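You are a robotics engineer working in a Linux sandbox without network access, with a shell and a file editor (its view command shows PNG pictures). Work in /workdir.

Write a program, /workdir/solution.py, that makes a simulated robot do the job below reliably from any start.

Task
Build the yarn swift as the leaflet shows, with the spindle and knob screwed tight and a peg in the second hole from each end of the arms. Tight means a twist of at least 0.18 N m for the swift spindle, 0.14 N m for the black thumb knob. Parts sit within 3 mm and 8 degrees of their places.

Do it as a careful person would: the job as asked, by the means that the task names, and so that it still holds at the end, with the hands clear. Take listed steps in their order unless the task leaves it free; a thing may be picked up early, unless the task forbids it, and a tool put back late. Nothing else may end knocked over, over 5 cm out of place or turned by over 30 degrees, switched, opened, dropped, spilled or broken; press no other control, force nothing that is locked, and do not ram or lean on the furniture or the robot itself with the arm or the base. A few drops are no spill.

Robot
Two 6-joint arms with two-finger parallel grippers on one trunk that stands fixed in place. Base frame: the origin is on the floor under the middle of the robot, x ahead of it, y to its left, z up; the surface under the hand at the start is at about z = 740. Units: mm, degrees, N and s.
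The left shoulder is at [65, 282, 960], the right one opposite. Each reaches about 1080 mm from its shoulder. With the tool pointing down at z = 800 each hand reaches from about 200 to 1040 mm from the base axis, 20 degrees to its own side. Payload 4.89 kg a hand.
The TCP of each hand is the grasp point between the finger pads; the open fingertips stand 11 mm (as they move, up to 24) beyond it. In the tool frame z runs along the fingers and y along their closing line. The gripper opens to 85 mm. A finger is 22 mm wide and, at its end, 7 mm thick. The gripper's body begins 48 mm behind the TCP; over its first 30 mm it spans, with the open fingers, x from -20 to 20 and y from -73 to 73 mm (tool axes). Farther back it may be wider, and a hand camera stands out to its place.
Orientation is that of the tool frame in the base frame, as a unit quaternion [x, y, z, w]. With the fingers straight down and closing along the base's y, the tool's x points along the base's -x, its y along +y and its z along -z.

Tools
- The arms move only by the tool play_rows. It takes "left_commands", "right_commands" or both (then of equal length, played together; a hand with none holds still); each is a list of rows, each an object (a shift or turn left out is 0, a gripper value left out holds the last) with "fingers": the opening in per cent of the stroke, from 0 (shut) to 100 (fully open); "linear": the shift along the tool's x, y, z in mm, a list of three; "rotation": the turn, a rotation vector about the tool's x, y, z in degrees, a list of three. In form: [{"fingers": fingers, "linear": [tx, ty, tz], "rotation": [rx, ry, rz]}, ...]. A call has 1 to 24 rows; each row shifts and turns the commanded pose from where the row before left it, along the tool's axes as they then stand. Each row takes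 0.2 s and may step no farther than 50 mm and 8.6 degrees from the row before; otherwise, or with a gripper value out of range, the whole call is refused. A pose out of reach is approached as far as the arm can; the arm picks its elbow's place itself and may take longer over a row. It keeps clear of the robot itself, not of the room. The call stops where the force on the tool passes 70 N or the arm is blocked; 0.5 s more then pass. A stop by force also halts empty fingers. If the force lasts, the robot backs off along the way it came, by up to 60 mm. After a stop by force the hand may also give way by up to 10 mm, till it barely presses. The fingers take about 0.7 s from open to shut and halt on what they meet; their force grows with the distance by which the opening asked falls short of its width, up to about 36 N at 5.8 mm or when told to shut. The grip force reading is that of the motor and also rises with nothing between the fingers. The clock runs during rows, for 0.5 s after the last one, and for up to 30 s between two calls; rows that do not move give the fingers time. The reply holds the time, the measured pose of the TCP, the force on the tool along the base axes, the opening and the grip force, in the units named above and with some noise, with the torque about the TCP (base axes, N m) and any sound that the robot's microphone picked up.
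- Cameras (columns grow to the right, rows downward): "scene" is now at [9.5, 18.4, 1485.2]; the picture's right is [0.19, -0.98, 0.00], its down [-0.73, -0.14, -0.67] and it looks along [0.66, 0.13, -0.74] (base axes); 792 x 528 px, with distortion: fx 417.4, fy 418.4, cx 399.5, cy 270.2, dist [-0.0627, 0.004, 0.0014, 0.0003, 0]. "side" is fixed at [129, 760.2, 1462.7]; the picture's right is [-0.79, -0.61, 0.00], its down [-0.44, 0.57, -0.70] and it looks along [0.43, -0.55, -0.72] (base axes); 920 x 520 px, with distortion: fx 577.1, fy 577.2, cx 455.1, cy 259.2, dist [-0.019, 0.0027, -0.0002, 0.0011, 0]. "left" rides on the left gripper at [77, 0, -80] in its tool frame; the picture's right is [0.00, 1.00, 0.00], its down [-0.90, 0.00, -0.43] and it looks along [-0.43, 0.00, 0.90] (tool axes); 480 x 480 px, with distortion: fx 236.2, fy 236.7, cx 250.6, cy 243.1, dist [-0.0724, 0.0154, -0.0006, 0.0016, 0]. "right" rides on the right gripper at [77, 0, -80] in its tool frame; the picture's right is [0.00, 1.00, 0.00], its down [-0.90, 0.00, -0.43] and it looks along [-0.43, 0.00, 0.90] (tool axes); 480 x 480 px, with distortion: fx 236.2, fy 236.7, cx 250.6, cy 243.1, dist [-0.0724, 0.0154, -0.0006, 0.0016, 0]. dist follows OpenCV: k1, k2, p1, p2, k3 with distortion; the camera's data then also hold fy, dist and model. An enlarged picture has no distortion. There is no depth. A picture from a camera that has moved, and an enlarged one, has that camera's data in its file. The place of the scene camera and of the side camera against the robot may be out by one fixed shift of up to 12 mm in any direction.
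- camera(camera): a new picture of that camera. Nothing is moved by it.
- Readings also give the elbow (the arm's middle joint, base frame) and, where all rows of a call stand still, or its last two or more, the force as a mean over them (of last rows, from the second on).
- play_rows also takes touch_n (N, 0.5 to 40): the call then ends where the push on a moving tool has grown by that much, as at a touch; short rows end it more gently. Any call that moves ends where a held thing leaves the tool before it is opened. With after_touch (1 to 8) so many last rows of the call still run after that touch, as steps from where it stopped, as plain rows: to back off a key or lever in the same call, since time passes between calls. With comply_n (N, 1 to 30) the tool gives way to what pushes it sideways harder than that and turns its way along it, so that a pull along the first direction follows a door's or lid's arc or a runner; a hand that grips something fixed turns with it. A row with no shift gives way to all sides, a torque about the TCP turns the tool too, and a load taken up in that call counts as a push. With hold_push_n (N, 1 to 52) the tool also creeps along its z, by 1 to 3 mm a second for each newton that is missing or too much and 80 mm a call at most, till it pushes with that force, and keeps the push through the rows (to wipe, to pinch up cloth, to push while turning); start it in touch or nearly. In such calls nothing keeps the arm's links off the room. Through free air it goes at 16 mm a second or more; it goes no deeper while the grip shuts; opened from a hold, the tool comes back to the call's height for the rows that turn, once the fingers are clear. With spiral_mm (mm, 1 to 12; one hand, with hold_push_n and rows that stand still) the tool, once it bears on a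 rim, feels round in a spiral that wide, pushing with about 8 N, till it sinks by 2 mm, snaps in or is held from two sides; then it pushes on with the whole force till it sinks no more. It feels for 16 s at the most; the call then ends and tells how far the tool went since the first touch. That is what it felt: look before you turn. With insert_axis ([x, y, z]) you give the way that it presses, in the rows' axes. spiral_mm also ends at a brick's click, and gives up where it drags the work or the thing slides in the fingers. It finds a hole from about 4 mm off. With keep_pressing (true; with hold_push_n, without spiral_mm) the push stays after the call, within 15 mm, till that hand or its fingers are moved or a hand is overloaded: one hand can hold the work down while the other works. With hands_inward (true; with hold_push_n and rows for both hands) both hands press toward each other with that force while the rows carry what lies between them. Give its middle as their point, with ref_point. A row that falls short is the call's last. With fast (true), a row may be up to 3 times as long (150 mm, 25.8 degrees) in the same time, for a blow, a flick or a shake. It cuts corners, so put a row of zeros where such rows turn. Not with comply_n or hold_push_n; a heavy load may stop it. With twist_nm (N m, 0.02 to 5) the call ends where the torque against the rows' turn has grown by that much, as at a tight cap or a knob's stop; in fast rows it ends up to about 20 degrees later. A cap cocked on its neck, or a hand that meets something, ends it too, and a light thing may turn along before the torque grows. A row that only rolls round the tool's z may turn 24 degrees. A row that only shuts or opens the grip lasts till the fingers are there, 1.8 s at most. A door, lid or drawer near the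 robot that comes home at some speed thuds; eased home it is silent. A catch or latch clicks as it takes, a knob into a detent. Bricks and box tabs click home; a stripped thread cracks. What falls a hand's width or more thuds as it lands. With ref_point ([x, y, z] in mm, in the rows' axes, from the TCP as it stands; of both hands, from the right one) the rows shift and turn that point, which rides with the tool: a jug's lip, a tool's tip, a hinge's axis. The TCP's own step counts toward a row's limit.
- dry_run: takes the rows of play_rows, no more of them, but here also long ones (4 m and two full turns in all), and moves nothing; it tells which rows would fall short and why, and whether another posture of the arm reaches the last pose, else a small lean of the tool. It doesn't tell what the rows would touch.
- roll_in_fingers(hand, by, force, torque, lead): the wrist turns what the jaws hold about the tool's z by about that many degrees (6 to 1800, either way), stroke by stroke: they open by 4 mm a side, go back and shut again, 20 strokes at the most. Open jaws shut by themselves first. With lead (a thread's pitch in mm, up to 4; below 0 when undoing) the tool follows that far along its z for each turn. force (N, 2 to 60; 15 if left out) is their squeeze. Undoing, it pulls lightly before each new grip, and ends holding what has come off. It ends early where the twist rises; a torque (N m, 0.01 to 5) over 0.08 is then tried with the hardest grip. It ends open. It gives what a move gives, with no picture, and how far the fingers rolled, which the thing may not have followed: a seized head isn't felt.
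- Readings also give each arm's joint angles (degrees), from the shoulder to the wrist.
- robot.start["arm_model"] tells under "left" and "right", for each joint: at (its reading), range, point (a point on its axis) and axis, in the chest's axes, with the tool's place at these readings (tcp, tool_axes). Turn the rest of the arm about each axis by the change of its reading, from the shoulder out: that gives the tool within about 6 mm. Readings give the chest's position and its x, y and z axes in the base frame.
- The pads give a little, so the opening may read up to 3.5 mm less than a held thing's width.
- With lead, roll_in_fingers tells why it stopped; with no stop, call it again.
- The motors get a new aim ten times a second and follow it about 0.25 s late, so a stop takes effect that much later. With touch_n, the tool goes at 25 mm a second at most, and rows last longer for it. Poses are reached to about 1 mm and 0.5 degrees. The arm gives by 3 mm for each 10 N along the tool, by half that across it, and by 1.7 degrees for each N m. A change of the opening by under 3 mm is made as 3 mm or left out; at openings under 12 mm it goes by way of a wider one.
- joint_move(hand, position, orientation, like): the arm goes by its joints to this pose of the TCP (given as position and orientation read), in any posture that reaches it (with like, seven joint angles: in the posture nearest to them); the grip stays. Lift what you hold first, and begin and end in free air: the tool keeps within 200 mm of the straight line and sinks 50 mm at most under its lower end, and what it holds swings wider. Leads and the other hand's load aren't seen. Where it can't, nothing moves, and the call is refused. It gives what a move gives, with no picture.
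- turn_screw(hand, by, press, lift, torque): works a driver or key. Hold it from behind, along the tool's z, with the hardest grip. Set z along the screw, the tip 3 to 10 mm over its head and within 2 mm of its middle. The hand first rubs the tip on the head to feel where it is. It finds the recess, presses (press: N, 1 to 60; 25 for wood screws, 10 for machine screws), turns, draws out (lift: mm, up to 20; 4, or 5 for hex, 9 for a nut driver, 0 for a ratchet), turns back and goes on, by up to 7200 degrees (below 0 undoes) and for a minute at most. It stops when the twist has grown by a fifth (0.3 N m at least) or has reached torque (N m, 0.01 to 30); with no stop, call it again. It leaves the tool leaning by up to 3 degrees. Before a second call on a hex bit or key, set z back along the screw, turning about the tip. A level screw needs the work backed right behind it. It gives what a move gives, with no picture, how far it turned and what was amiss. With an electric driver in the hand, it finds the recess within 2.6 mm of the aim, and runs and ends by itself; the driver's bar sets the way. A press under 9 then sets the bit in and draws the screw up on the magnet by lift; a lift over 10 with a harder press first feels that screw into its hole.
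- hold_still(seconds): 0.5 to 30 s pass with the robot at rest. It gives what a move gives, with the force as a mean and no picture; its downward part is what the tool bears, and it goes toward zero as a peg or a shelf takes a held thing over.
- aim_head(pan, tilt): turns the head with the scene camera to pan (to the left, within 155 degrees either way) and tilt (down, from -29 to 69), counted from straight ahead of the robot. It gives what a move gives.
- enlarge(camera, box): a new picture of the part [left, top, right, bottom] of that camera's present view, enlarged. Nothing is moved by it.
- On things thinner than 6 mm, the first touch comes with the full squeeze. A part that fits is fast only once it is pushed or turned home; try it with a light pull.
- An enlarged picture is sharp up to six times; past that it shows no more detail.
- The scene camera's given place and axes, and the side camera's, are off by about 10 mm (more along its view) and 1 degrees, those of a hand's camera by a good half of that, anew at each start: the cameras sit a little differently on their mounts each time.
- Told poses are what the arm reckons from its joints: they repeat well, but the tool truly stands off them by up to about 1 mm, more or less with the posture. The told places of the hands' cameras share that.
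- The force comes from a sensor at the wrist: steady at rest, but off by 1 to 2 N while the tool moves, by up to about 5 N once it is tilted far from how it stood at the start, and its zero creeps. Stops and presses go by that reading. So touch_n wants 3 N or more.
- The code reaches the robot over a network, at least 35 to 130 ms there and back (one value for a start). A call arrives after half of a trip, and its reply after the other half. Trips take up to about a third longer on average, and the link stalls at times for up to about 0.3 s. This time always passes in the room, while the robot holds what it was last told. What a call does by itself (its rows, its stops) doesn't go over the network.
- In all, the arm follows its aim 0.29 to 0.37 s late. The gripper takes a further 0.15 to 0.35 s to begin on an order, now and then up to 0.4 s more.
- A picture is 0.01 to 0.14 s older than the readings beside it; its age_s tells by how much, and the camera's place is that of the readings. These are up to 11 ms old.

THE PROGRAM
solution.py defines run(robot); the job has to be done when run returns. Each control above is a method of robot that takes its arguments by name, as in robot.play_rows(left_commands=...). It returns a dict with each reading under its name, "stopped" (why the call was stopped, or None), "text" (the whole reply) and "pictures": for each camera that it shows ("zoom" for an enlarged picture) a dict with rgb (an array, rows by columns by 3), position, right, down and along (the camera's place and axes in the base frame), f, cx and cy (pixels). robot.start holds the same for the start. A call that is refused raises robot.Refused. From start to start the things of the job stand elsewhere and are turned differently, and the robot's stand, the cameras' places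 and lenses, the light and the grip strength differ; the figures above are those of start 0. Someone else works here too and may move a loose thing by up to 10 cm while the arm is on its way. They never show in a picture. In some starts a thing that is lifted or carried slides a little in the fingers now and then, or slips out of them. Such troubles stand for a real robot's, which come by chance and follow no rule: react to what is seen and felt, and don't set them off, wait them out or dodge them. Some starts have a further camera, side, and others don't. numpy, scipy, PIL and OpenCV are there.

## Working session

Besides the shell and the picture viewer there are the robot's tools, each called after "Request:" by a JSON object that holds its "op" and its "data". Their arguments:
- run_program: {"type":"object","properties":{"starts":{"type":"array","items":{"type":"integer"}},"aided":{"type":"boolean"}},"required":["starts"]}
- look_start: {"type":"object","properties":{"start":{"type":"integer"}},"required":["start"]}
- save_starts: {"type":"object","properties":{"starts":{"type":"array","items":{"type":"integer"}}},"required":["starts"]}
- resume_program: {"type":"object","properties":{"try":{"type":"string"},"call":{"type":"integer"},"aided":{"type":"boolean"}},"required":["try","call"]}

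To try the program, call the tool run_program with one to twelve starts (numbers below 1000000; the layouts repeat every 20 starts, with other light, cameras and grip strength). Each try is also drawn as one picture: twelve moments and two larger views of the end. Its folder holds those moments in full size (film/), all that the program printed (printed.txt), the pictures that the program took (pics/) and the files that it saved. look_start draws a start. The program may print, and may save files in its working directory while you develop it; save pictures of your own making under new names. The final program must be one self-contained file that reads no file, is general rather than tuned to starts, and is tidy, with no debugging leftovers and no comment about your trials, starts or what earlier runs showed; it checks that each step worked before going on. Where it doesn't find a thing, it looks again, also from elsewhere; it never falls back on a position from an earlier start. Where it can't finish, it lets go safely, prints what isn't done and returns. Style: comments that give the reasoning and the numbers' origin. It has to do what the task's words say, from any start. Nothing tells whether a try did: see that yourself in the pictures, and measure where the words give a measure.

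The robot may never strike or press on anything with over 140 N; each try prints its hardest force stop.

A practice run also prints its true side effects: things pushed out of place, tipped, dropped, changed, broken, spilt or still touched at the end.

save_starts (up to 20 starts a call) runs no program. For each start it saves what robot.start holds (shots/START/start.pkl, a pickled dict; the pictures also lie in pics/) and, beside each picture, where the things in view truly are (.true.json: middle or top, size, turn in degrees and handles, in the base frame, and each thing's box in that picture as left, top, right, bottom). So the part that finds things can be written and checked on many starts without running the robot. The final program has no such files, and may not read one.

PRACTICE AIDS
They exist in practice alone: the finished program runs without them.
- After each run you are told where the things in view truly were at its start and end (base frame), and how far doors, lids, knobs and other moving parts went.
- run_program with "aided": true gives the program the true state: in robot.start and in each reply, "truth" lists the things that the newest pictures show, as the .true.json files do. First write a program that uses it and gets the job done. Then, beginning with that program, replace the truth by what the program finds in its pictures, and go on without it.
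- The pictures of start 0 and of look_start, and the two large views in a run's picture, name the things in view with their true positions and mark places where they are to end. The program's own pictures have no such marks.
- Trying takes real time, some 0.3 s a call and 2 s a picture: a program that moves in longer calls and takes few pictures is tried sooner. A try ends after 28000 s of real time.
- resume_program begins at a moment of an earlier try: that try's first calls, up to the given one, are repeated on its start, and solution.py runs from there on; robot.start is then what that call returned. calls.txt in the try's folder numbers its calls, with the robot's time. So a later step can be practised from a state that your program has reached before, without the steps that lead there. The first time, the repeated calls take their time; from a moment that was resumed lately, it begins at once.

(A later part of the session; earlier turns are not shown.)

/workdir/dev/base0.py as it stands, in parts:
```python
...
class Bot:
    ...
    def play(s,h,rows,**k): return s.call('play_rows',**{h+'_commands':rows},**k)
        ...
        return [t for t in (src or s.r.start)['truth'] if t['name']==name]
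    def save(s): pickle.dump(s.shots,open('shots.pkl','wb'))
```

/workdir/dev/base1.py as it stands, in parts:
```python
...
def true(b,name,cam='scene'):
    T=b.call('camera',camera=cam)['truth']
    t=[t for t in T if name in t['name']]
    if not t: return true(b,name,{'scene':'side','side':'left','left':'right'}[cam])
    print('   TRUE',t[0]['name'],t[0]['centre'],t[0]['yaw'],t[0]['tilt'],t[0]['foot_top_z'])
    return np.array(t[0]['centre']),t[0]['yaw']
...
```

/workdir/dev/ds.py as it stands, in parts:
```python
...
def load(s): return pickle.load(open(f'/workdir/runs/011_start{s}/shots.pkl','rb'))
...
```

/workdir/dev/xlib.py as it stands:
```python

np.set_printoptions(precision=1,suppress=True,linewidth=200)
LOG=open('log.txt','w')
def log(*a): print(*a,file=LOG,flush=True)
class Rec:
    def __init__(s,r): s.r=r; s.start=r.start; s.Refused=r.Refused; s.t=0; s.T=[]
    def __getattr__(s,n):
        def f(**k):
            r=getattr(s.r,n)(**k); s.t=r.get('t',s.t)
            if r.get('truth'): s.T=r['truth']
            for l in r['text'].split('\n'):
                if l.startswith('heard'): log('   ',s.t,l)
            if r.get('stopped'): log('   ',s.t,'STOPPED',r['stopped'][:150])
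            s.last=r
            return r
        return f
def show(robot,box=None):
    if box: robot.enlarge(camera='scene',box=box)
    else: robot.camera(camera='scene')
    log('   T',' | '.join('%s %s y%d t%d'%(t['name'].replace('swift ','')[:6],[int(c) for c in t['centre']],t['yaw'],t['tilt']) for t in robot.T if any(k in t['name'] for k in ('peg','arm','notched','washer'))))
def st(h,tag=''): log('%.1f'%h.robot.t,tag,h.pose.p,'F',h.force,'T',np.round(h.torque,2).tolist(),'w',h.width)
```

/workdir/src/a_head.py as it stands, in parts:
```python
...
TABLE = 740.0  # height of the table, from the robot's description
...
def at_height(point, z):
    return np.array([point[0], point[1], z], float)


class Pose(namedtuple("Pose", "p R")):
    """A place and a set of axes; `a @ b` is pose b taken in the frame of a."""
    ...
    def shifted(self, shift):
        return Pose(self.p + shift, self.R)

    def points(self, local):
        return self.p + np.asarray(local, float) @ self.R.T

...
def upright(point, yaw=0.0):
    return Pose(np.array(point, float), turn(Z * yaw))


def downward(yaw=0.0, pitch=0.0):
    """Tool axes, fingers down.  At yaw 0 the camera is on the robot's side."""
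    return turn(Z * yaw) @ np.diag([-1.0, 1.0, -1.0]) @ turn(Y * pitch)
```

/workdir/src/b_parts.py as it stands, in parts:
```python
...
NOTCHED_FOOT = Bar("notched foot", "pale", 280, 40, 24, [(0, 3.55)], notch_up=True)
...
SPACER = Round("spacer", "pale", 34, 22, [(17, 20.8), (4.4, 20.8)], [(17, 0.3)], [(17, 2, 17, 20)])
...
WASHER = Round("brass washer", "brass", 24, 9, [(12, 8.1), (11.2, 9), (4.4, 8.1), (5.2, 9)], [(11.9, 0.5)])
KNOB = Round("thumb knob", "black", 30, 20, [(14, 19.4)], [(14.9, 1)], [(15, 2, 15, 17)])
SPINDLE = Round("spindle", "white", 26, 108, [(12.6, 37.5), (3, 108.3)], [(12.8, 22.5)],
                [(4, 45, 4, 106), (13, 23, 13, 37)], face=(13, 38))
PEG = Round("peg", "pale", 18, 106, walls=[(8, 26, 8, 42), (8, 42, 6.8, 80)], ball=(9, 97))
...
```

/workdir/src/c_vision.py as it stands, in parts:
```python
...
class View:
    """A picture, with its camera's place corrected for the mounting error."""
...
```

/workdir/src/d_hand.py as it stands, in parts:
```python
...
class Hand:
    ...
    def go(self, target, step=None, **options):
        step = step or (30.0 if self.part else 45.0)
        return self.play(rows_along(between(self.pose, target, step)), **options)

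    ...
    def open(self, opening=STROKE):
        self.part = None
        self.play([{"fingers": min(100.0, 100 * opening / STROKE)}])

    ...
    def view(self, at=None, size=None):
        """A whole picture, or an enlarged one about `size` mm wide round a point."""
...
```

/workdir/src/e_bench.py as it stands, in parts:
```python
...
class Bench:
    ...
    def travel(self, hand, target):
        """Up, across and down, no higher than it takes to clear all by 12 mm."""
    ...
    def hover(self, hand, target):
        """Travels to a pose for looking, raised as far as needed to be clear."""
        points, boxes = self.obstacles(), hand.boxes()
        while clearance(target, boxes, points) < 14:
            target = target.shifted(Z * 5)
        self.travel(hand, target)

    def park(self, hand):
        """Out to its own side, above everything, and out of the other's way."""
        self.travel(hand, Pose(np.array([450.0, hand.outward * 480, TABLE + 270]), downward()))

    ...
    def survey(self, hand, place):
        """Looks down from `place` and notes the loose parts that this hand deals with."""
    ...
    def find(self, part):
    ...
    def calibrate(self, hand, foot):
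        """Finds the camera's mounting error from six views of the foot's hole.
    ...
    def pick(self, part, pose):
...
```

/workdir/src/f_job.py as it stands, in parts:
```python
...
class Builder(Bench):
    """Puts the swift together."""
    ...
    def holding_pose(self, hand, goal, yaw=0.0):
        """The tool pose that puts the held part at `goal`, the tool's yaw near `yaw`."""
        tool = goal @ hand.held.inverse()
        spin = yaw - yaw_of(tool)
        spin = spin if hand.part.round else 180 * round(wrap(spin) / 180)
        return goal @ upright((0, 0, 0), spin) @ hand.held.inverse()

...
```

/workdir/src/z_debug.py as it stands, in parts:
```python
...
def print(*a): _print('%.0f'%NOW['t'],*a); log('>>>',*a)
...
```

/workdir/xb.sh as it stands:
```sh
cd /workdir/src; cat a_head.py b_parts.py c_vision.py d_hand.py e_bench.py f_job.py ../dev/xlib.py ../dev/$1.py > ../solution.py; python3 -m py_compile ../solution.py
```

```bash
cd /workdir && sed -n '/done: fit the cross/,/done: screw in the spindle/p' runs/014_start0/log.txt | grep -v 'spot\|held' | sed 's/  */ /g' | cut -c1-130 | awk 'NR>6'; sed -n '/done: slide on the washer/,/done: screw on the knob/p' runs/014_start5/log.txt | grep -v 'spot\|held' | sed 's/  */ /g' | cut -c1-130 | awk 'NR>7'
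```

```text
 173.7 c129 shut w 8.0 [ 723.1 -102.5 821.6]
 180.0 c132 fit#40 measure_grip spindle q 0.44 [631.5 164.4 786.3] tilt 0.2 yaw 120.3 d [-0.8 -0.3 0.6] | ERR [-0.5 -0.4 0.3] tilt
 180.0 c133 fit#41 check cross foot q 0.69 [655.7 126.4 740. ] tilt 0.0 yaw 135.3 d [ 1.1 -0.3 0. ] | ERR [-0.3 0.4 0. ] tilt 0 dy
 187.3 c138 r {'touch_n': 4.0} p [656.5 127.1 832.6] yaw 120.0 F [-0.1 -0.9 -0.2] Tz 0.01 w 8.0
 188.4 c139 r {'touch_n': 4.0} p [656.5 126.2 824.6] yaw 120.0 F [ 0.3 -0.3 0. ] Tz 0.00 w 8.0
 189.9 c140 r {'touch_n': 4.0} p [656.1 126.4 822.5] yaw 120.0 F [-1.2 1. 2.1] Tz -0.01 w 8.0
 208.2 c146 r {'twist_nm': 0.07} p [654.9 126.9 820.4] yaw -120.3 F [ 0.7 -1. 3. ] Tz 0.02 w 7.7
 216.2 c150 r {'twist_nm': 0.07} STOP p [655.1 126.6 820.7] yaw 124.8 F [ 0.5 -0.8 0.5] Tz -0.03 w 8.0
 225.8 c154 r {'twist_nm': 0.07} p [655.1 126.6 819.9] yaw -120.7 F [ 0.1 -0.2 2.3] Tz 0.01 w 8.0
 237.1 c158 r {'twist_nm': 0.07} p [655.2 126.2 819.4] yaw -119.9 F [ 0.3 -0.4 0.3] Tz 0.00 w 8.0
 246.9 c162 r {'twist_nm': 0.07} p [654.9 126.4 817.6] yaw -120.3 F [ 0.4 -0.2 0.6] Tz 0.03 w 7.7
 259.4 c166 r {'twist_nm': 0.07} p [656.2 126.6 817.3] yaw -120.1 F [ 0.2 -0.4 2.7] Tz 0.03 w 7.7
 269.2 c170 r {'twist_nm': 0.07} p [654.8 126.5 817.1] yaw -120.4 F [-2.6 -1.3 2.5] Tz 0.02 w 8.0
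 279.0 c174 r {'twist_nm': 0.07} p [656.4 125.6 816. ] yaw -120.0 F [ 1.4 -0.1 2.7] Tz -0.01 w 8.0
 287.3 c178 r {'twist_nm': 0.07} STOP p [655. 126.1 815.5] yaw 73.6 F [-0.7 -0.1 0.5] Tz -0.04 w 8.0
 293.1 c183 fit#42 check spindle q 0.72 [654.5 124.7 742. ] tilt 0.0 yaw 0.0 d [-0.8 -1.7 0. ] | ERR [0.5 0.7 0. ] tilt 0
 304.9 c189 r {'touch_n': 6} p [654.2 117.8 793.7] yaw 90.0 F [ 0.1 -0.7 0.3] Tz 0.00 w 41.6
 306.2 c190 r {} p [654.3 117.8 793.7] yaw 90.0 F [ 0. -0.7 0.4] Tz 0.00 w 41.6
 308.1 c191 shut w 25.6 [654.2 117.7 793.8]
 309.6 c192 r {} p [654.3 117.7 793.7] yaw 90.0 F [-0.7 -0.4 3.5] Tz -0.14 w 25.6
 311.1 c193 r {} p [654.3 117.8 793.7] yaw 89.9 F [-2.5 -3.6 10.5] Tz -0.02 w 25.6
 312.8 c194 r {} p [653.9 118.5 793.2] yaw 83.5 F [-3. -3. 11.7] Tz 0.08 w 25.3
 314.6 c195 r {} p [653.2 119. 792.4] yaw 76.5 F [-3.4 -2.6 11.8] Tz 0.25 w 25.3
 316.3 c196 r {} p [653. 119.1 792.2] yaw 73.9 F [-2.5 -1.9 13.1] Tz 0.23 w 25.3
 318.0 c197 r {} p [652.7 119.3 792.1] yaw 71.1 F [-3.5 -4.6 13.3] Tz 0.30 w 25.3
 319.8 c198 r {} p [652.6 120. 791.7] yaw 67.9 F [-3.6 -4.6 15.4] Tz 0.31 w 25.6
 321.5 c199 r {} p [652.4 120.1 791.3] yaw 64.7 F [-3.5 -0.9 12.7] Tz 0.23 w 25.6
 323.2 c200 r {} p [652.2 120.3 790.9] yaw 61.5 F [-3.6 -1.8 12.9] Tz 0.02 w 25.6
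 324.9 c201 r {} p [652. 120.3 790.9] yaw 58.5 F [-3.7 -2.2 15.6] Tz 0.04 w 25.6
 326.6 c202 r {} p [651.5 120.9 791.2] yaw 52.0 F [-3.6 -2.1 14.7] Tz 0.25 w 25.9
 328.3 c203 r {} p [651.2 120.9 791.2] yaw 48.9 F [-1.1 -2.7 14.5] Tz 0.35 w 25.9
 330.0 c204 r {} p [651.1 121.2 791.2] yaw 45.8 F [-3.3 -3.1 14.8] Tz 0.30 w 25.9
 331.8 c205 r {} p [651.4 121.5 791. ] yaw 42.5 F [-1.1 -2.1 14.6] Tz 0.27 w 25.9
 333.5 c206 r {} p [651.4 121.8 791. ] yaw 39.6 F [-1.4 -1.6 16.4] Tz 0.20 w 25.9
 335.2 c207 r {} p [651. 121.8 791. ] yaw 36.9 F [-1.3 -2.7 14.7] Tz 0.15 w 25.6
 336.9 c208 r {} p [651.1 122.5 791. ] yaw 33.4 F [ 0.1 -1.9 16.4] Tz 0.15 w 25.6
 338.6 c209 r {} p [651.1 122.6 791. ] yaw 30.7 F [-0.4 -1.4 14.9] Tz 0.28 w 25.3
 340.3 c210 r {} p [650.9 122.8 791. ] yaw 28.2 F [-0.9 -1.4 14.6] Tz 0.38 w 25.3
 342.0 c211 r {} p [650.7 123. 791. ] yaw 24.9 F [-0.6 -3.1 16.7] Tz 0.44 w 25.3
 343.7 c212 r {} p [650. 123.4 791.2] yaw 21.9 F [-1.6 -3.9 14.8] Tz 0.44 w 25.6
 345.4 c213 r {} p [649.8 123.6 791.1] yaw 19.0 F [-1.9 -2.2 14.5] Tz 0.25 w 25.6
 347.1 c214 r {} p [649.5 123.7 791.1] yaw 16.1 F [-2.3 -3.5 16.3] Tz 0.45 w 25.6
 348.9 c215 r {} p [649.8 124.2 791.2] yaw 12.9 F [-4. -4.1 14.4] Tz 0.25 w 25.9
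 350.6 c216 r {} p [650. 124.3 791.2] yaw 10.0 F [-3.5 -4. 16.2] Tz 0.32 w 25.9
 352.3 c217 r {} p [649.9 124.7 791.2] yaw 6.8 F [-4.3 -3.7 15.5] Tz 0.20 w 25.9
 354.0 c218 r {} p [650.2 124.8 791.4] yaw 3.7 F [-3.1 -3.8 14.8] Tz 0.20 w 25.9
 355.7 c219 r {} p [649.8 125. 791.4] yaw 0.5 F [-1.7 -3.3 17.1] Tz 0.19 w 25.6
 357.4 c220 r {} p [649.7 125.2 791.4] yaw -2.6 F [-1.6 -1.8 14.6] Tz 0.15 w 25.6
 359.1 c221 r {} p [649.9 125.4 791.2] yaw -5.1 F [-3. -2.6 15. ] Tz 0.30 w 25.3
 360.9 c222 r {} p [649.6 125.6 791.2] yaw -8.4 F [-4.6 -2.2 13.7] Tz 0.34 w 25.3
 362.6 c223 r {} p [650. 125.8 791.2] yaw -10.7 F [-4.6 -2.3 17.3] Tz 0.49 w 25.6
 364.3 c224 r {} p [649.6 126.2 791.2] yaw -14.0 F [-3.5 -4. 15.7] Tz 0.45 w 25.6
 366.0 c225 r {} p [649.2 126.6 791.2] yaw -17.2 F [-3.3 -2.6 14.9] Tz 0.34 w 25.9
 367.7 c226 r {} p [649.1 126.7 791.2] yaw -20.2 F [-5.2 -2.9 15.6] Tz 0.37 w 25.9
 369.4 c227 r {} p [648.7 127.2 791.2] yaw -23.2 F [-6.9 -4. 15.2] Tz 0.16 w 25.9
 371.1 c228 r {} p [649.5 128.1 791.2] yaw -26.4 F [-6.7 -1.1 15.4] Tz 0.29 w 25.9
 372.8 c229 r {} p [649.9 128.2 791.2] yaw -29.5 F [-3.7 -1.7 15.5] Tz 0.21 w 25.6
 374.5 c230 r {} p [650. 128.3 791.2] yaw -32.6 F [-5. -2.4 15.9] Tz 0.10 w 25.6
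 376.2 c231 r {} p [650.1 128.5 791.2] yaw -35.4 F [-5.6 -2.7 15.9] Tz 0.22 w 25.3
 378.0 c232 r {} p [649.8 129. 791.1] yaw -37.9 F [-6.4 -2.8 16.5] Tz 0.47 w 25.3
 388.8 c241 fit#43 is_seated spindle q 0.61 [654. 125.8 742.4] tilt 0.0 yaw 0.0 d [-0.5 1.2 0.4] | ERR [-0. 0.8 0.4] tilt 0
 388.8 c241 >>> the spindle is tight at 0.44 N m
 388.8 c241 >>> done: screw in the spindle
 930.3 c624 fit#113 measure_grip thumb knob q 0.52 [543.3 173.1 870.8] tilt 0.2 yaw 119.6 d [-0.3 0.3 -1.5] | ERR [ 1.2 0.1 -1.2] 
 930.3 c625 fit#114 check brass washer q 0.52 [565. 133.6 829. ] tilt 0.0 yaw 0.0 d [-0.2 -0.1 0. ] | ERR [ 1. -0.4 0.5] tilt 0
 935.4 c628 r {'touch_n': 4.0} p [564.9 133.1 873.9] yaw 119.7 F [-0.9 0.2 0.3] Tz 0.01 w 30.0
 955.3 c634 r {'twist_nm': 0.07} p [564.7 133.3 870.6] yaw -120.0 F [0.2 0.6 2.8] Tz 0.04 w 29.6
 967.5 c638 r {'twist_nm': 0.07} p [564.6 133. 871. ] yaw -119.8 F [-0.5 0.6 -0.3] Tz 0.05 w 30.0
 980.6 c642 r {'twist_nm': 0.07} p [565.4 133.7 869.8] yaw -120.0 F [ 0. 0.8 -0.6] Tz 0.05 w 30.0
 993.2 c646 r {'twist_nm': 0.07} p [564.7 132.7 869.1] yaw -120.2 F [-0.5 0.3 -0.3] Tz 0.04 w 29.6
1004.2 c650 r {'twist_nm': 0.07} p [564.6 132.7 868.1] yaw -120.0 F [ 0.3 -2.4 0.9] Tz 0.03 w 29.6
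1015.8 c654 r {'twist_nm': 0.07} p [565.8 133.7 867.1] yaw -120.3 F [ 0.4 2.9 -0.3] Tz 0.04 w 30.0
1026.7 c658 r {'twist_nm': 0.07} p [565. 132.8 866.7] yaw -120.1 F [-0.2 -0.1 2.5] Tz 0.04 w 30.0
1035.2 c662 r {'twist_nm': 0.07} STOP p [565.3 133.7 865.9] yaw 99.1 F [0.1 1.2 0.1] Tz -0.10 w 30.0
1040.8 c667 fit#115 check thumb knob q 0.55 [565.6 133.3 839. ] tilt 0.0 yaw 0.0 d [ 0.8 -0. 0. ] | ERR [1.6 0.3 0. ] tilt 0
1051.3 c673 r {'touch_n': 6} p [565.7 133.6 865.6] yaw 89.8 F [-0.3 0.4 0.2] Tz 0.03 w 46.8
1052.7 c674 r {} p [565.7 133.6 865.6] yaw 89.8 F [0. 0.3 0.2] Tz 0.03 w 46.8
1054.8 c675 shut w 29.6 [565.7 133.6 865.6]
1056.4 c676 r {} p [565.7 133.6 865.6] yaw 89.8 F [-1. -0.2 4.2] Tz 0.03 w 29.6
1058.2 c677 r {} p [565.7 133.6 865.6] yaw 83.2 F [-1.4 -0.5 5.9] Tz 0.18 w 29.6
1060.0 c678 r {} p [565.7 133.6 865.6] yaw 80.3 F [-2. -1.3 8.2] Tz 0.20 w 29.6
1061.8 c679 r {} p [565.8 133.7 865.5] yaw 77.2 F [-2.1 -1. 8.1] Tz 0.21 w 29.6
1063.6 c680 r {} p [565.8 133.7 865.5] yaw 74.5 F [-1.9 -0.8 7.7] Tz 0.22 w 29.6
1065.4 c681 r {} p [565.8 133.7 865.5] yaw 71.3 F [-1.8 -0.8 7.5] Tz 0.23 w 29.6
1067.2 c682 r {} p [565.8 133.8 865.4] yaw 68.2 F [ 0.7 -0.6 7.2] Tz 0.28 w 29.6
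1069.1 c683 r {} p [566. 134.2 865.1] yaw 65.3 F [0.8 0.4 7.2] Tz 0.26 w 30.0
1070.9 c684 r {} p [566. 134.2 864.8] yaw 62.3 F [ 0.9 -0.2 7.8] Tz 0.22 w 30.0
1072.7 c685 r {} p [566. 134.1 864.4] yaw 59.2 F [0.9 1.8 7.2] Tz 0.19 w 30.0
1074.5 c686 r {} p [566. 134.3 864.2] yaw 56.4 F [ 0.8 -0.5 6.9] Tz 0.19 w 30.0
1076.3 c687 r {} p [565.9 134. 864. ] yaw 53.3 F [-2.2 -1. 7.6] Tz 0.18 w 29.6
1078.1 c688 r {} p [566.1 134. 863.8] yaw 50.6 F [0.2 1.8 6.9] Tz 0.22 w 30.0
1079.9 c689 r {} p [565.9 133.6 863.6] yaw 47.4 F [-0.3 1.3 8.5] Tz 0.28 w 30.0
1081.8 c690 r {} p [566.1 133.8 863.3] yaw 44.2 F [0.3 1.8 6.6] Tz 0.24 w 30.0
1083.6 c691 r {} p [566.2 133.9 863.2] yaw 41.5 F [ 0.9 -0.7 6.9] Tz 0.24 w 30.0
1085.4 c692 r {} p [566.3 134. 862.8] yaw 38.2 F [ 0.9 -0.9 8.1] Tz 0.22 w 30.0
1087.2 c693 r {} p [566.1 133.5 862.6] yaw 35.3 F [ 0.2 -0.2 6.9] Tz 0.23 w 30.0
1089.0 c694 r {} p [566.2 133.4 862.3] yaw 32.3 F [-0.3 2.1 6.8] Tz 0.21 w 30.0
1090.8 c695 r {} p [566.3 133.5 861.9] yaw 29.2 F [0.1 1.5 6.7] Tz 0.27 w 30.0
1092.6 c696 r {} p [566.5 133.5 861.7] yaw 26.2 F [-0.1 1.3 8.7] Tz 0.28 w 30.0
1094.5 c697 r {} p [566.7 133.8 861.8] yaw 23.3 F [0.7 1.7 6.5] Tz 0.30 w 29.6
1096.3 c698 r {} p [566.6 133.6 861.4] yaw 20.4 F [-0.2 1.2 8.3] Tz 0.28 w 29.6
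1098.1 c699 r {} p [566.5 133.4 861. ] yaw 17.2 F [0. 1.7 6.4] Tz 0.29 w 29.6
1099.9 c700 r {} p [566.5 133.5 860.5] yaw 14.5 F [ 0.2 -0.7 7.9] Tz 0.19 w 30.0
1101.7 c701 r {} p [566.6 133.6 860.1] yaw 11.2 F [ 0.7 -0.7 7.6] Tz 0.20 w 30.0
1103.5 c702 r {} p [566.4 133.4 859.8] yaw 8.5 F [-0.8 1.4 6.3] Tz 0.25 w 29.6
1105.3 c703 r {} p [566.4 133.3 859.5] yaw 5.0 F [ 0.1 -0.8 7.2] Tz 0.21 w 30.0
1107.1 c704 r {} p [566.5 133.2 859.4] yaw 2.4 F [ 0.3 -0.3 6.4] Tz 0.26 w 30.0
1108.9 c705 r {} p [566.5 133.2 859.1] yaw -0.8 F [-0.2 -1.2 8.9] Tz 0.29 w 29.6
1110.7 c706 r {} p [566.6 133.3 859.1] yaw -3.4 F [ 0.1 -1.2 7.3] Tz 0.32 w 29.6
1112.5 c707 r {} p [566.6 133.3 858.9] yaw -6.7 F [ 0. -0.7 6.4] Tz 0.30 w 29.6
1114.3 c708 r {} p [566.5 133.2 858.4] yaw -9.8 F [-0.1 -0.9 6.8] Tz 0.26 w 30.0
1116.2 c709 r {} p [566.4 133.2 858.1] yaw -12.4 F [-0.3 -0.8 8.3] Tz 0.25 w 30.0
1118.0 c710 r {} p [566.3 133.2 857.7] yaw -15.6 F [ 0.4 -0.4 6.7] Tz 0.24 w 29.6
1119.8 c711 r {} p [566.4 133.1 857.5] yaw -18.6 F [ 0.2 -1.1 6.7] Tz 0.26 w 29.6
1121.6 c712 r {} p [566.6 133.1 857.2] yaw -21.5 F [-0.2 -1. 9.2] Tz 0.28 w 29.6
1123.4 c713 r {} p [566.5 133.2 857.3] yaw -24.6 F [-1. -1.3 6.9] Tz 0.34 w 29.6
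1125.2 c714 r {} p [566.4 133.2 857.1] yaw -27.5 F [0. 1.9 6.4] Tz 0.29 w 29.6
1127.0 c715 r {} p [566.5 133.1 856.8] yaw -30.6 F [0.3 1.5 8.5] Tz 0.28 w 29.6
1137.6 c725 fit#116 is_seated thumb knob q 0.66 [566. 133.5 838.1] tilt 0.0 yaw 0.0 d [ 0.4 0.2 -0.9] | ERR [ 1. -0.5 -0.9] tilt 0
1137.6 c725 >>> the thumb knob is tight at 0.27 N m
1137.6 c725 >>> done: screw on the knob
```

```bash
cd /workdir && python3 - <<'E'
import json,glob,numpy as np
for s in range(20):
    T={}
    for f in glob.glob(f'shots/{s}/**/*.true.json',recursive=True):
        d=json.load(open(f)); d=d if isinstance(d,list) else d['things']
        for t in d: T[(t['name'],tuple(t['centre']))]=t
    B=sorted([t for t in T.values() if t['name']=='parts board'],key=lambda t:t['centre'][1])
    g=lambda n:[(int(t['centre'][0]),int(t['centre'][1])) for t in T.values() if n in t['name']]
    r=B[0]; x=r['centre'][0]-205+125; y=r['centre'][1]+120+160*abs(np.cos(np.radians(r['yaw'])))+125
    print(s,[(int(b['centre'][0]),int(b['centre'][1]),int(b['yaw'])) for b in B],'far %.0f'%np.hypot(x+90-60,y+90+420),'wash',g('washer'),'knob',g('knob'),'leaf',g('leaflet'))
E
```

```text
0 [(692, -180, -86), (695, 428, -92)] far 869 wash [(552, -313)] knob [(541, -257)] leaf []
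1 [(595, -200, -89), (600, 437, -92)] far 780 wash [(519, -264)] knob [(440, -289)] leaf [(929, 280)]
2 [(641, -142, -83), (627, 509, -98)] far 866 wash [(499, -87)] knob [(520, -285)] leaf [(969, 258)]
3 [(544, -124, -86), (528, 494, -87)] far 810 wash [(399, -214)] knob [(433, -292)] leaf [(869, 239)]
4 [(525, -332, -99), (529, 298, -105)] far 653 wash [(517, -267)] knob [(389, -401)] leaf [(865, 72)]
5 [(595, -180, -85), (595, 440, -90)] far 802 wash [(689, -334)] knob [(484, -275)] leaf [(911, 191)]
6 [(589, -238, -88), (589, 384, -91)] far 751 wash [(435, -173)] knob [(434, -272)] leaf [(922, 124)]
7 [(595, -350, -90), (595, 290, -90)] far 679 wash [(426, -409)] knob [(616, -381)] leaf [(930, 52)]
8 [(638, -246, -89), (645, 390, -90)] far 780 wash [(561, -257)] knob [(518, -318)] leaf []
9 [(647, -159, -91), (649, 497, -94)] far 846 wash [(479, -21)] knob [(482, -245)] leaf [(965, 318)]
10 [(745, -350, -90), (729, 312, -84)] far 804 wash [(650, -477)] knob [(579, -447)] leaf []
11 [(725, -123, -97), (745, 490, -90)] far 938 wash [(593, -282)] knob [(608, -211)] leaf []
12 [(695, -350, -90), (682, 288, -95)] far 762 wash [(547, -460)] knob [(719, -479)] leaf []
13 [(645, -350, -90), (626, 291, -92)] far 720 wash [(576, -217)] knob [(538, -456)] leaf [(962, 76)]
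14 [(595, -250, -90), (598, 392, -90)] far 743 wash [(423, -261)] knob [(531, -343)] leaf [(924, 175)]
15 [(645, -200, -90), (630, 429, -100)] far 814 wash [(514, -125)] knob [(589, -267)] leaf []
16 [(595, -250, -90), (601, 388, -87)] far 743 wash [(694, -383)] knob [(467, -375)] leaf [(918, 201)]
17 [(695, -250, -90), (684, 364, -87)] far 819 wash [(547, -300)] knob [(668, -383)] leaf []
18 [(645, -200, -90), (631, 433, -81)] far 814 wash [(565, -251)] knob [(605, -332)] leaf [(973, 214)]
19 [(645, -200, -90), (626, 443, -90)] far 814 wash [(737, -332)] knob [(479, -267)] leaf []
```

```bash
cd /workdir
cat > dev/x2.py <<'E'
import pickle,os
SH=open('shots.pkl','wb')
_V=View.__init__
def _v(self,picture,mount):
    _V(self,picture,mount); self.raw={k:v for k,v in picture.items() if k!='rgb'}; self.mount=np.array(mount)
View.__init__=_v
def snap(robot,hand,view,tag,**k):
    pickle.dump(dict(tag=tag,raw=view.raw,mount=view.mount,png=cv2.imencode('.png',view.rgb.astype(np.uint8))[1],truth=robot.T,tool=tuple(hand.pose),width=hand.width,held=hand.held and tuple(hand.held),**k),SH); SH.flush()
def run(robot):
    log(os.getcwd())
    robot=Rec(robot); b=Builder(robot); R,L=b.right,b.left
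    b.survey(R,(600,-250,TABLE+440)); b.park(R)
    foot=b.calibrate(L,b.find(NOTCHED_FOOT)); b.park(L)
    foot=b.calibrate(R,foot); b.loose[NOTCHED_FOOT]=[foot]
    hole=foot.points(Z*12); site=at_height(hole,TABLE)
    Rw=downward(-90,-33); cam=site+[0,450,330]
    b.travel(L,Pose(cam-Rw@L.eye.p,Rw)); st(L,'watch')
    for n,part in enumerate((SPINDLE,PEG,KNOB,SPACER,PEG,WASHER)):
      try:
        pose=b.pick(part,b.find(part))
        if part.height>50:
            for yaw,z in ((0,787 if part is SPINDLE else 851),(45,772 if part is SPINDLE else 800)):
                tool=b.holding_pose(R,upright(at_height(hole,z)+[45,0,0]),yaw); b.travel(R,tool)
                g=R.pose@R.held
                snap(robot,R,R.view(g.points(Z*62),115),'own',part=part.name,guess=tuple(g))
                snap(robot,L,L.view(g.points(Z*30),120),'watch',part=part.name,guess=tuple(g),foot=tuple(foot))
        # let it fall on the way between the board and the site
        k=(0.75,0.45,0.6,0.3,0.15,0.5)[n]; where=pose.p*(1-k)+site*k
        z=(790,850,860,860,800,860)[n]
        tool=b.holding_pose(R,upright(at_height(where,z)),0)
        b.hover(R,tool.shifted(-Y*20)); R.part=None
        R.play([{'linear':[0,10,0],'fingers':100*(R.width+12)/85}]+[{'linear':[0,10,0]}]*3+[{}]*5)
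        R.go(R.pose.shifted(Z*80)); R.open()
        b.hover(R,Pose(at_height(where,TABLE+330)+[-40,0,0],downward()))
        snap(robot,R,R.view(),'survey',part=part.name)
        T=[t for t in robot.T if part.name.split()[-1] in t['name'] and (t['tilt']>30 or part.height<50)]
        log(part.name,'dropped at',where,z,[(t['centre'],t['yaw'],t['tilt']) for t in T])
        if T:
            c=np.array(min(T,key=lambda t:np.linalg.norm((t['centre']-where)[:2]))['centre'])
            for s in (65,-65):
                b.hover(R,Pose(c+[30,s,130],downward()))
                snap(robot,R,R.view(c,60+part.length),'stereo',part=part.name,at=c)
      except (Trouble,GiveUp) as e:
        log('trouble',part.name,e)
        R.open(); R.go(R.pose.shifted(Z*60))
        snap(robot,R,R.view(),'survey',part=part.name)
    for p in ((560,-250),(600,-50)):
        b.hover(R,Pose(np.array([*p,TABLE+330.]),downward())); snap(robot,R,R.view(),'survey',part='all')
E
sh xb.sh x2
```

```text
(no output)
```

Request:
{"op": "run_program", "data": {"starts": [1,2,3,7,11], "aided": true}}

```text
start 1: the program ran to its end; ended at 284 s after 233 calls; force stops 0; side effects: none; picture: runs/016_start1/film.png
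truly, at the start (base frame, mm): notched swift foot middle [605.0, 15.0, 752.0], turned 178.0 degrees; swift cross foot middle [599.0, 310.0, 757.0], turned 174.0 degrees; wooden spacer middle [548.0, -101.0, 757.0], turned -37.0 degrees; nylon bearing ring middle [432.0, -114.0, 750.0], turned -121.0 degrees; brass washer middle [519.0, -264.0, 750.0], turned 104.0 degrees; pale swift arm middle [603.0, 517.0, 755.0], turned -2.0 degrees; dark swift arm middle [600.0, 437.0, 755.0], turned -2.0 degrees; yarn peg middle [710.0, -124.0, 800.0], turned -89.0 degrees; yarn peg middle [710.0, -199.0, 800.0], turned -89.0 degrees; yarn peg middle [711.0, -274.0, 800.0], turned -89.0 degrees; yarn peg middle [631.0, -275.0, 800.0], turned -89.0 degrees; swift spindle middle [630.0, -125.0, 801.0], turned -89.0 degrees; black thumb knob middle [440.0, -289.0, 756.0], turned 107.0 degrees; leaflet middle [929.0, 280.0, 873.0], turned -97.0 degrees; parts board middle [595.0, -200.0, 754.0], turned -89.0 degrees; parts board middle [600.0, 437.0, 743.0], turned -92.0 degrees
truly, at the end (base frame, mm): notched swift foot middle [605.0, 14.0, 752.0], turned 178.0 degrees; swift cross foot middle [599.0, 310.0, 757.0], turned 174.0 degrees; wooden spacer middle [585.0, -56.0, 757.0], turned -91.0 degrees; nylon bearing ring middle [432.0, -114.0, 750.0], turned -121.0 degrees; brass washer middle [562.0, -137.0, 750.0], turned 94.0 degrees; pale swift arm middle [603.0, 517.0, 755.0], turned -2.0 degrees; dark swift arm middle [600.0, 437.0, 755.0], turned -2.0 degrees; yarn peg middle [686.0, -31.0, 764.0], turned 8.0 degrees; yarn peg middle [679.0, -112.0, 753.0], turned -178.0 degrees; yarn peg middle [711.0, -274.0, 800.0], turned -89.0 degrees; yarn peg middle [631.0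, -275.0, 800.0], turned -89.0 degrees; swift spindle middle [606.0, 0.0, 757.0], turned -161.0 degrees; black thumb knob middle [507.0, -167.0, 761.0], turned -27.0 degrees; parts board middle [600.0, 437.0, 743.0], turned -92.0 degrees; parts board middle [595.0, -200.0, 754.0], turned -89.0 degrees; leaflet middle [929.0, 280.0, 873.0], turned -97.0 degrees

start 2: the program ran to its end; ended at 285 s after 226 calls; force stops 0; side effects: none; picture: runs/016_start2/film.png
truly, at the start (base frame, mm): notched swift foot middle [676.0, 159.0, 752.0], turned -84.0 degrees; swift cross foot middle [616.0, 430.0, 758.0], turned -8.0 degrees; wooden spacer middle [613.0, -92.0, 757.0], turned -7.0 degrees; nylon bearing ring middle [498.0, -193.0, 750.0], turned -27.0 degrees; brass washer middle [499.0, -87.0, 750.0], turned -78.0 degrees; pale swift arm middle [638.0, 588.0, 755.0], turned -8.0 degrees; dark swift arm middle [627.0, 509.0, 755.0], turned -8.0 degrees; yarn peg middle [746.0, -54.0, 800.0], turned -83.0 degrees; yarn peg middle [756.0, -128.0, 800.0], turned -83.0 degrees; yarn peg middle [765.0, -202.0, 800.0], turned -83.0 degrees; yarn peg middle [685.0, -212.0, 800.0], turned -83.0 degrees; swift spindle middle [667.0, -63.0, 801.0], turned -83.0 degrees; black thumb knob middle [520.0, -285.0, 754.0], turned -168.0 degrees; parts board middle [641.0, -142.0, 754.0], turned -83.0 degrees; parts board middle [627.0, 509.0, 743.0], turned -98.0 degrees; leaflet middle [969.0, 258.0, 873.0], turned -80.0 degrees
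truly, at the end (base frame, mm): notched swift foot middle [676.0, 159.0, 752.0], turned -84.0 degrees; swift cross foot middle [616.0, 430.0, 758.0], turned -8.0 degrees; wooden spacer middle [717.0, -42.0, 757.0], turned -10.0 degrees; nylon bearing ring middle [498.0, -193.0, 750.0], turned -27.0 degrees; brass washer middle [590.0, 29.0, 744.0], turned -84.0 degrees; pale swift arm middle [638.0, 588.0, 755.0], turned -8.0 degrees; dark swift arm middle [627.0, 509.0, 755.0], turned -8.0 degrees; yarn peg middle [805.0, -6.0, 749.0], turned -113.0 degrees; yarn peg middle [756.0, -128.0, 800.0], turned -83.0 degrees; yarn peg middle [765.0, -202.0, 800.0], turned -83.0 degrees; yarn peg middle [694.0, -109.0, 755.0], turned -9.0 degrees; swift spindle middle [668.0, 164.0, 774.0], turned 29.0 degrees; black thumb knob middle [609.0, -16.0, 754.0], turned -109.0 degrees; parts board middle [627.0, 509.0, 743.0], turned -98.0 degrees; parts board middle [641.0, -142.0, 754.0], turned -83.0 degrees; leaflet middle [969.0, 258.0, 873.0], turned -80.0 degrees

start 3: the program ran to its end; ended at 282 s after 227 calls; force stops 0; side effects: none; picture: runs/016_start3/film.png
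truly, at the start (base frame, mm): notched swift foot middle [565.0, 173.0, 752.0], turned -32.0 degrees; swift cross foot middle [531.0, 414.0, 758.0], turned 3.0 degrees; wooden spacer middle [509.0, -174.0, 757.0], turned 109.0 degrees; nylon bearing ring middle [382.0, -31.0, 750.0], turned -104.0 degrees; brass washer middle [399.0, -214.0, 750.0], turned -159.0 degrees; pale swift arm middle [524.0, 574.0, 755.0], turned 3.0 degrees; dark swift arm middle [528.0, 494.0, 755.0], turned 3.0 degrees; yarn peg middle [653.0, -41.0, 800.0], turned -86.0 degrees; yarn peg middle [658.0, -115.0, 800.0], turned -86.0 degrees; yarn peg middle [664.0, -190.0, 800.0], turned -86.0 degrees; yarn peg middle [584.0, -196.0, 800.0], turned -86.0 degrees; swift spindle middle [573.0, -47.0, 801.0], turned -86.0 degrees; black thumb knob middle [433.0, -292.0, 750.0], turned -13.0 degrees; parts board middle [544.0, -124.0, 754.0], turned -86.0 degrees; leaflet middle [869.0, 239.0, 873.0], turned -89.0 degrees; parts board middle [528.0, 494.0, 743.0], turned -87.0 degrees
truly, at the end (base frame, mm): notched swift foot middle [565.0, 173.0, 752.0], turned -32.0 degrees; swift cross foot middle [531.0, 414.0, 758.0], turned 3.0 degrees; wooden spacer middle [526.0, -78.0, 757.0], turned 99.0 degrees; nylon bearing ring middle [382.0, -31.0, 750.0], turned -104.0 degrees; brass washer middle [482.0, -26.0, 750.0], turned -163.0 degrees; pale swift arm middle [524.0, 574.0, 755.0], turned 3.0 degrees; dark swift arm middle [528.0, 494.0, 755.0], turned 3.0 degrees; yarn peg middle [430.0, 35.0, 748.0], turned -148.0 degrees; yarn peg middle [610.0, -37.0, 754.0], turned -167.0 degrees; yarn peg middle [664.0, -190.0, 800.0], turned -86.0 degrees; yarn peg middle [584.0, -196.0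, 800.0], turned -86.0 degrees; swift spindle middle [573.0, -47.0, 801.0], turned -86.0 degrees; black thumb knob middle [512.0, -15.0, 756.0], turned -15.0 degrees; parts board middle [528.0, 494.0, 743.0], turned -87.0 degrees; parts board middle [544.0, -124.0, 754.0], turned -86.0 degrees

start 7: the program ran to its end; ended at 296 s after 230 calls; force stops 0; side effects: none; picture: runs/016_start7/film.png
truly, at the start (base frame, mm): notched swift foot middle [604.0, -18.0, 752.0], turned -140.0 degrees; swift cross foot middle [595.0, 210.0, 758.0], turned 0.0 degrees; wooden spacer middle [491.0, -452.0, 757.0], turned 75.0 degrees; nylon bearing ring middle [424.0, -282.0, 748.0], turned -79.0 degrees; brass washer middle [426.0, -409.0, 747.0], turned -52.0 degrees; pale swift arm middle [551.0, 390.0, 755.0], turned 173.0 degrees; dark swift arm middle [595.0, 290.0, 755.0], turned 0.0 degrees; yarn peg middle [710.0, -275.0, 800.0], turned -90.0 degrees; yarn peg middle [710.0, -350.0, 800.0], turned -90.0 degrees; yarn peg middle [710.0, -425.0, 800.0], turned -90.0 degrees; yarn peg middle [630.0, -425.0, 800.0], turned -90.0 degrees; swift spindle middle [630.0, -275.0, 801.0], turned -90.0 degrees; black thumb knob middle [616.0, -381.0, 756.0], turned -156.0 degrees; parts board middle [595.0, -350.0, 754.0], turned -90.0 degrees; parts board middle [595.0, 290.0, 743.0], turned -90.0 degrees; leaflet middle [930.0, 52.0, 873.0], turned -81.0 degrees
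truly, at the end (base frame, mm): notched swift foot middle [604.0, -17.0, 752.0], turned -140.0 degrees; swift cross foot middle [595.0, 210.0, 758.0], turned 0.0 degrees; wooden spacer middle [531.0, -337.0, 757.0], turned 73.0 degrees; nylon bearing ring middle [424.0, -282.0, 748.0], turned -79.0 degrees; brass washer middle [515.0, -185.0, 744.0], turned -54.0 degrees; pale swift arm middle [551.0, 390.0, 755.0], turned 173.0 degrees; dark swift arm middle [595.0, 290.0, 755.0], turned 0.0 degrees; yarn peg middle [662.0, -171.0, 793.0], turned -88.0 degrees; yarn peg middle [710.0, -350.0, 800.0], turned -90.0 degrees; yarn peg middle [710.0, -425.0, 800.0], turned -90.0 degrees; yarn peg middle [616.0, -317.0, 755.0], turned -165.0 degrees; swift spindle middle [611.0, -32.0, 759.0], turned -139.0 degrees; black thumb knob middle [607.0, -178.0, 755.0], turned 175.0 degrees; parts board middle [595.0, 290.0, 743.0], turned -90.0 degrees; leaflet middle [930.0, 52.0, 873.0], turned -81.0 degrees; parts board middle [595.0, -350.0, 754.0], turned -90.0 degrees

start 11: the program ran to its end; ended at 287 s after 231 calls; force stops 0; side effects: none; picture: runs/016_start11/film.png
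truly, at the start (base frame, mm): notched swift foot middle [726.0, 231.0, 752.0], turned -4.0 degrees; swift cross foot middle [759.0, 365.0, 757.0], turned 157.0 degrees; wooden spacer middle [596.0, -125.0, 757.0], turned -164.0 degrees; nylon bearing ring middle [592.0, -63.0, 750.0], turned -12.0 degrees; brass washer middle [593.0, -282.0, 744.0], turned 98.0 degrees; pale swift arm middle [760.0, 623.0, 753.0], turned 6.0 degrees; dark swift arm middle [745.0, 490.0, 755.0], turned 0.0 degrees; yarn peg middle [849.0, -63.0, 800.0], turned -97.0 degrees; yarn peg middle [839.0, -138.0, 800.0], turned -97.0 degrees; yarn peg middle [830.0, -212.0, 800.0], turned -97.0 degrees; yarn peg middle [751.0, -202.0, 800.0], turned -97.0 degrees; swift spindle middle [769.0, -53.0, 801.0], turned -97.0 degrees; black thumb knob middle [608.0, -211.0, 756.0], turned -3.0 degrees; parts board middle [725.0, -123.0, 754.0], turned -97.0 degrees; parts board middle [745.0, 490.0, 743.0], turned -90.0 degrees
truly, at the end (base frame, mm):
```

```bash
cd /workdir; for d in runs/016_*; do echo $d; cut -c1-220 $d/log.txt; done
```

```text
runs/016_start1
/workdir/runs/016_start1
62.1 watch [ 606.1  355.9 1045.2] F [-0.6 -0.1  0.5] T [0.08, -0.07, 0.02] w 85.1
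spindle dropped at [611.5 -20.8 741.8] 790 [([606.0, 0.0, 757.0], -161.0, 83)]
    135.1 heard: thud
peg dropped at [663.5 -62.2 743.9] 850 [([686.0, -31.0, 764.0], 7.0, 74)]
    165.9 heard: thud
thumb knob dropped at [ 539.  -107.5  742.4] 860 [([507.0, -167.0, 761.0], -27.0, 90)]
    205.6 heard: thud
spacer dropped at [566.  -66.8 744.2] 860 [([585.0, -56.0, 757.0], -91.0, 90)]
peg dropped at [ 696.  -167.4  745.9] 800 [([686.0, -31.0, 764.0], 8.0, 74), ([679.0, -112.0, 753.0], -178.0, 92)]
    272.0 heard: thud
brass washer dropped at [ 562.5 -125.3  743. ] 860 [([562.0, -137.0, 750.0], 94.0, 0)]
runs/016_start11
/workdir/runs/016_start11
59.3 watch [ 728.3  570.9 1044.5] F [ 0.1 -1.2 -0.7] T [0.09, 0.03, -0.09] w 85.2
spindle dropped at [737.  159.6 741.8] 790 [([727.0, 214.0, 756.0], 168.0, 83)]
    129.2 heard: thud
peg dropped at [794.1  68.8 743.9] 850 [([767.0, 118.0, 749.0], -155.0, 89)]
    163.3 STOPPED stopped in row 5 (right hand): the force on the tool changed by as much as was asked; the commanded pose now lies on the row's line, as far along as t
    172.5 heard: thud
thumb knob dropped at [674.7  54.1 738.4] 860 [([689.0, 35.0, 878.0], -4.0, 14)]
    204.3 heard: thud
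spacer dropped at [635.6 -18.6 744.2] 860 [([596.0, -125.0, 757.0], -165.0, 0)]
peg dropped at [823.4 -82.8 745.9] 800 [([767.0, 118.0, 749.0], -155.0, 89)]
brass washer dropped at [659.8 -25.8 740. ] 860 [([593.0, -282.0, 744.0], 98.0, 0)]
runs/016_start2
/workdir/runs/016_start2
62.0 watch [ 677.   500.2 1044.9] F [-0.9 -0.4  0.2] T [0.01, -0.14, 0.11] w 85.0
spindle dropped at [674.  104.3 741.8] 790 [([668.0, 164.0, 774.0], 29.0, 96)]
    135.3 heard: thud
peg dropped at [715.2  42.9 743.9] 850 [([805.0, -6.0, 749.0], -113.0, 89)]
    168.6 heard: thud
thumb knob dropped at [613.7 -16.7 741.5] 860 [([615.0, -20.0, 755.0], -111.0, 23)]
    200.6 heard: thud
spacer dropped at [632.2 -15.9 744.2] 860 [([717.0, -42.0, 757.0], -10.0, 0)]
peg dropped at [ 684.7 -155.8  745.9] 800 [([805.0, -6.0, 749.0], -113.0, 89), ([694.0, -109.0, 755.0], -9.0, 89)]
    273.3 heard: thud
brass washer dropped at [587.4  36.8 743. ] 860 [([590.0, 29.0, 744.0], -84.0, 0)]
runs/016_start3
/workdir/runs/016_start3
62.9 watch [ 566.4  513.3 1044.6] F [-1.3  0.1 -0.1] T [-0.01, -0.16, 0.09] w 85.2
trouble spindle the spindle is nowhere to be seen
    139.5 heard: thud
peg dropped at [614.5  55.3 743.9] 850 [([430.0, 34.0, 748.0], -148.0, 89)]
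    170.8 heard: thud
thumb knob dropped at [512.6 -13.2 740. ] 860 [([512.0, -15.0, 756.0], -15.0, 0)]
    202.7 heard: thud
spacer dropped at [527.1 -70.2 744.2] 860 [([526.0, -78.0, 757.0], 99.0, 0)]
peg dropped at [646.2 -72.5 745.9] 800 [([430.0, 35.0, 748.0], -148.0, 89), ([610.0, -37.0, 754.0], -167.0, 91)]
    269.7 heard: thud
brass washer dropped at [482.7 -20.5 743. ] 860 [([482.0, -26.0, 750.0], -163.0, 0)]
runs/016_start7
/workdir/runs/016_start7
64.5 watch [ 604.9  322.5 1044.7] F [-1.7 -1.4 -1.2] T [0.1, -0.15, 0.13] w 85.2
spindle dropped at [609.9 -82.4 741.8] 790 [([611.0, -32.0, 759.0], -139.0, 78)]
    139.3 heard: thud
peg dropped at [ 662.3 -159.5  743.9] 850 []
    172.9 heard: thud
thumb knob dropped at [ 608.  -163.3  742.4] 860 [([607.0, -178.0, 755.0], 175.0, 90)]
    204.6 heard: thud
spacer dropped at [ 524.5 -321.7  744.2] 860 [([531.0, -337.0, 757.0], 73.0, 0)]
peg dropped at [ 626.4 -363.8  745.9] 800 [([616.0, -317.0, 755.0], -165.0, 89)]
    284.4 heard: thud
brass washer dropped at [ 514.8 -213.7  741.6] 860 [([515.0, -185.0, 744.0], -54.0, 0)]
```

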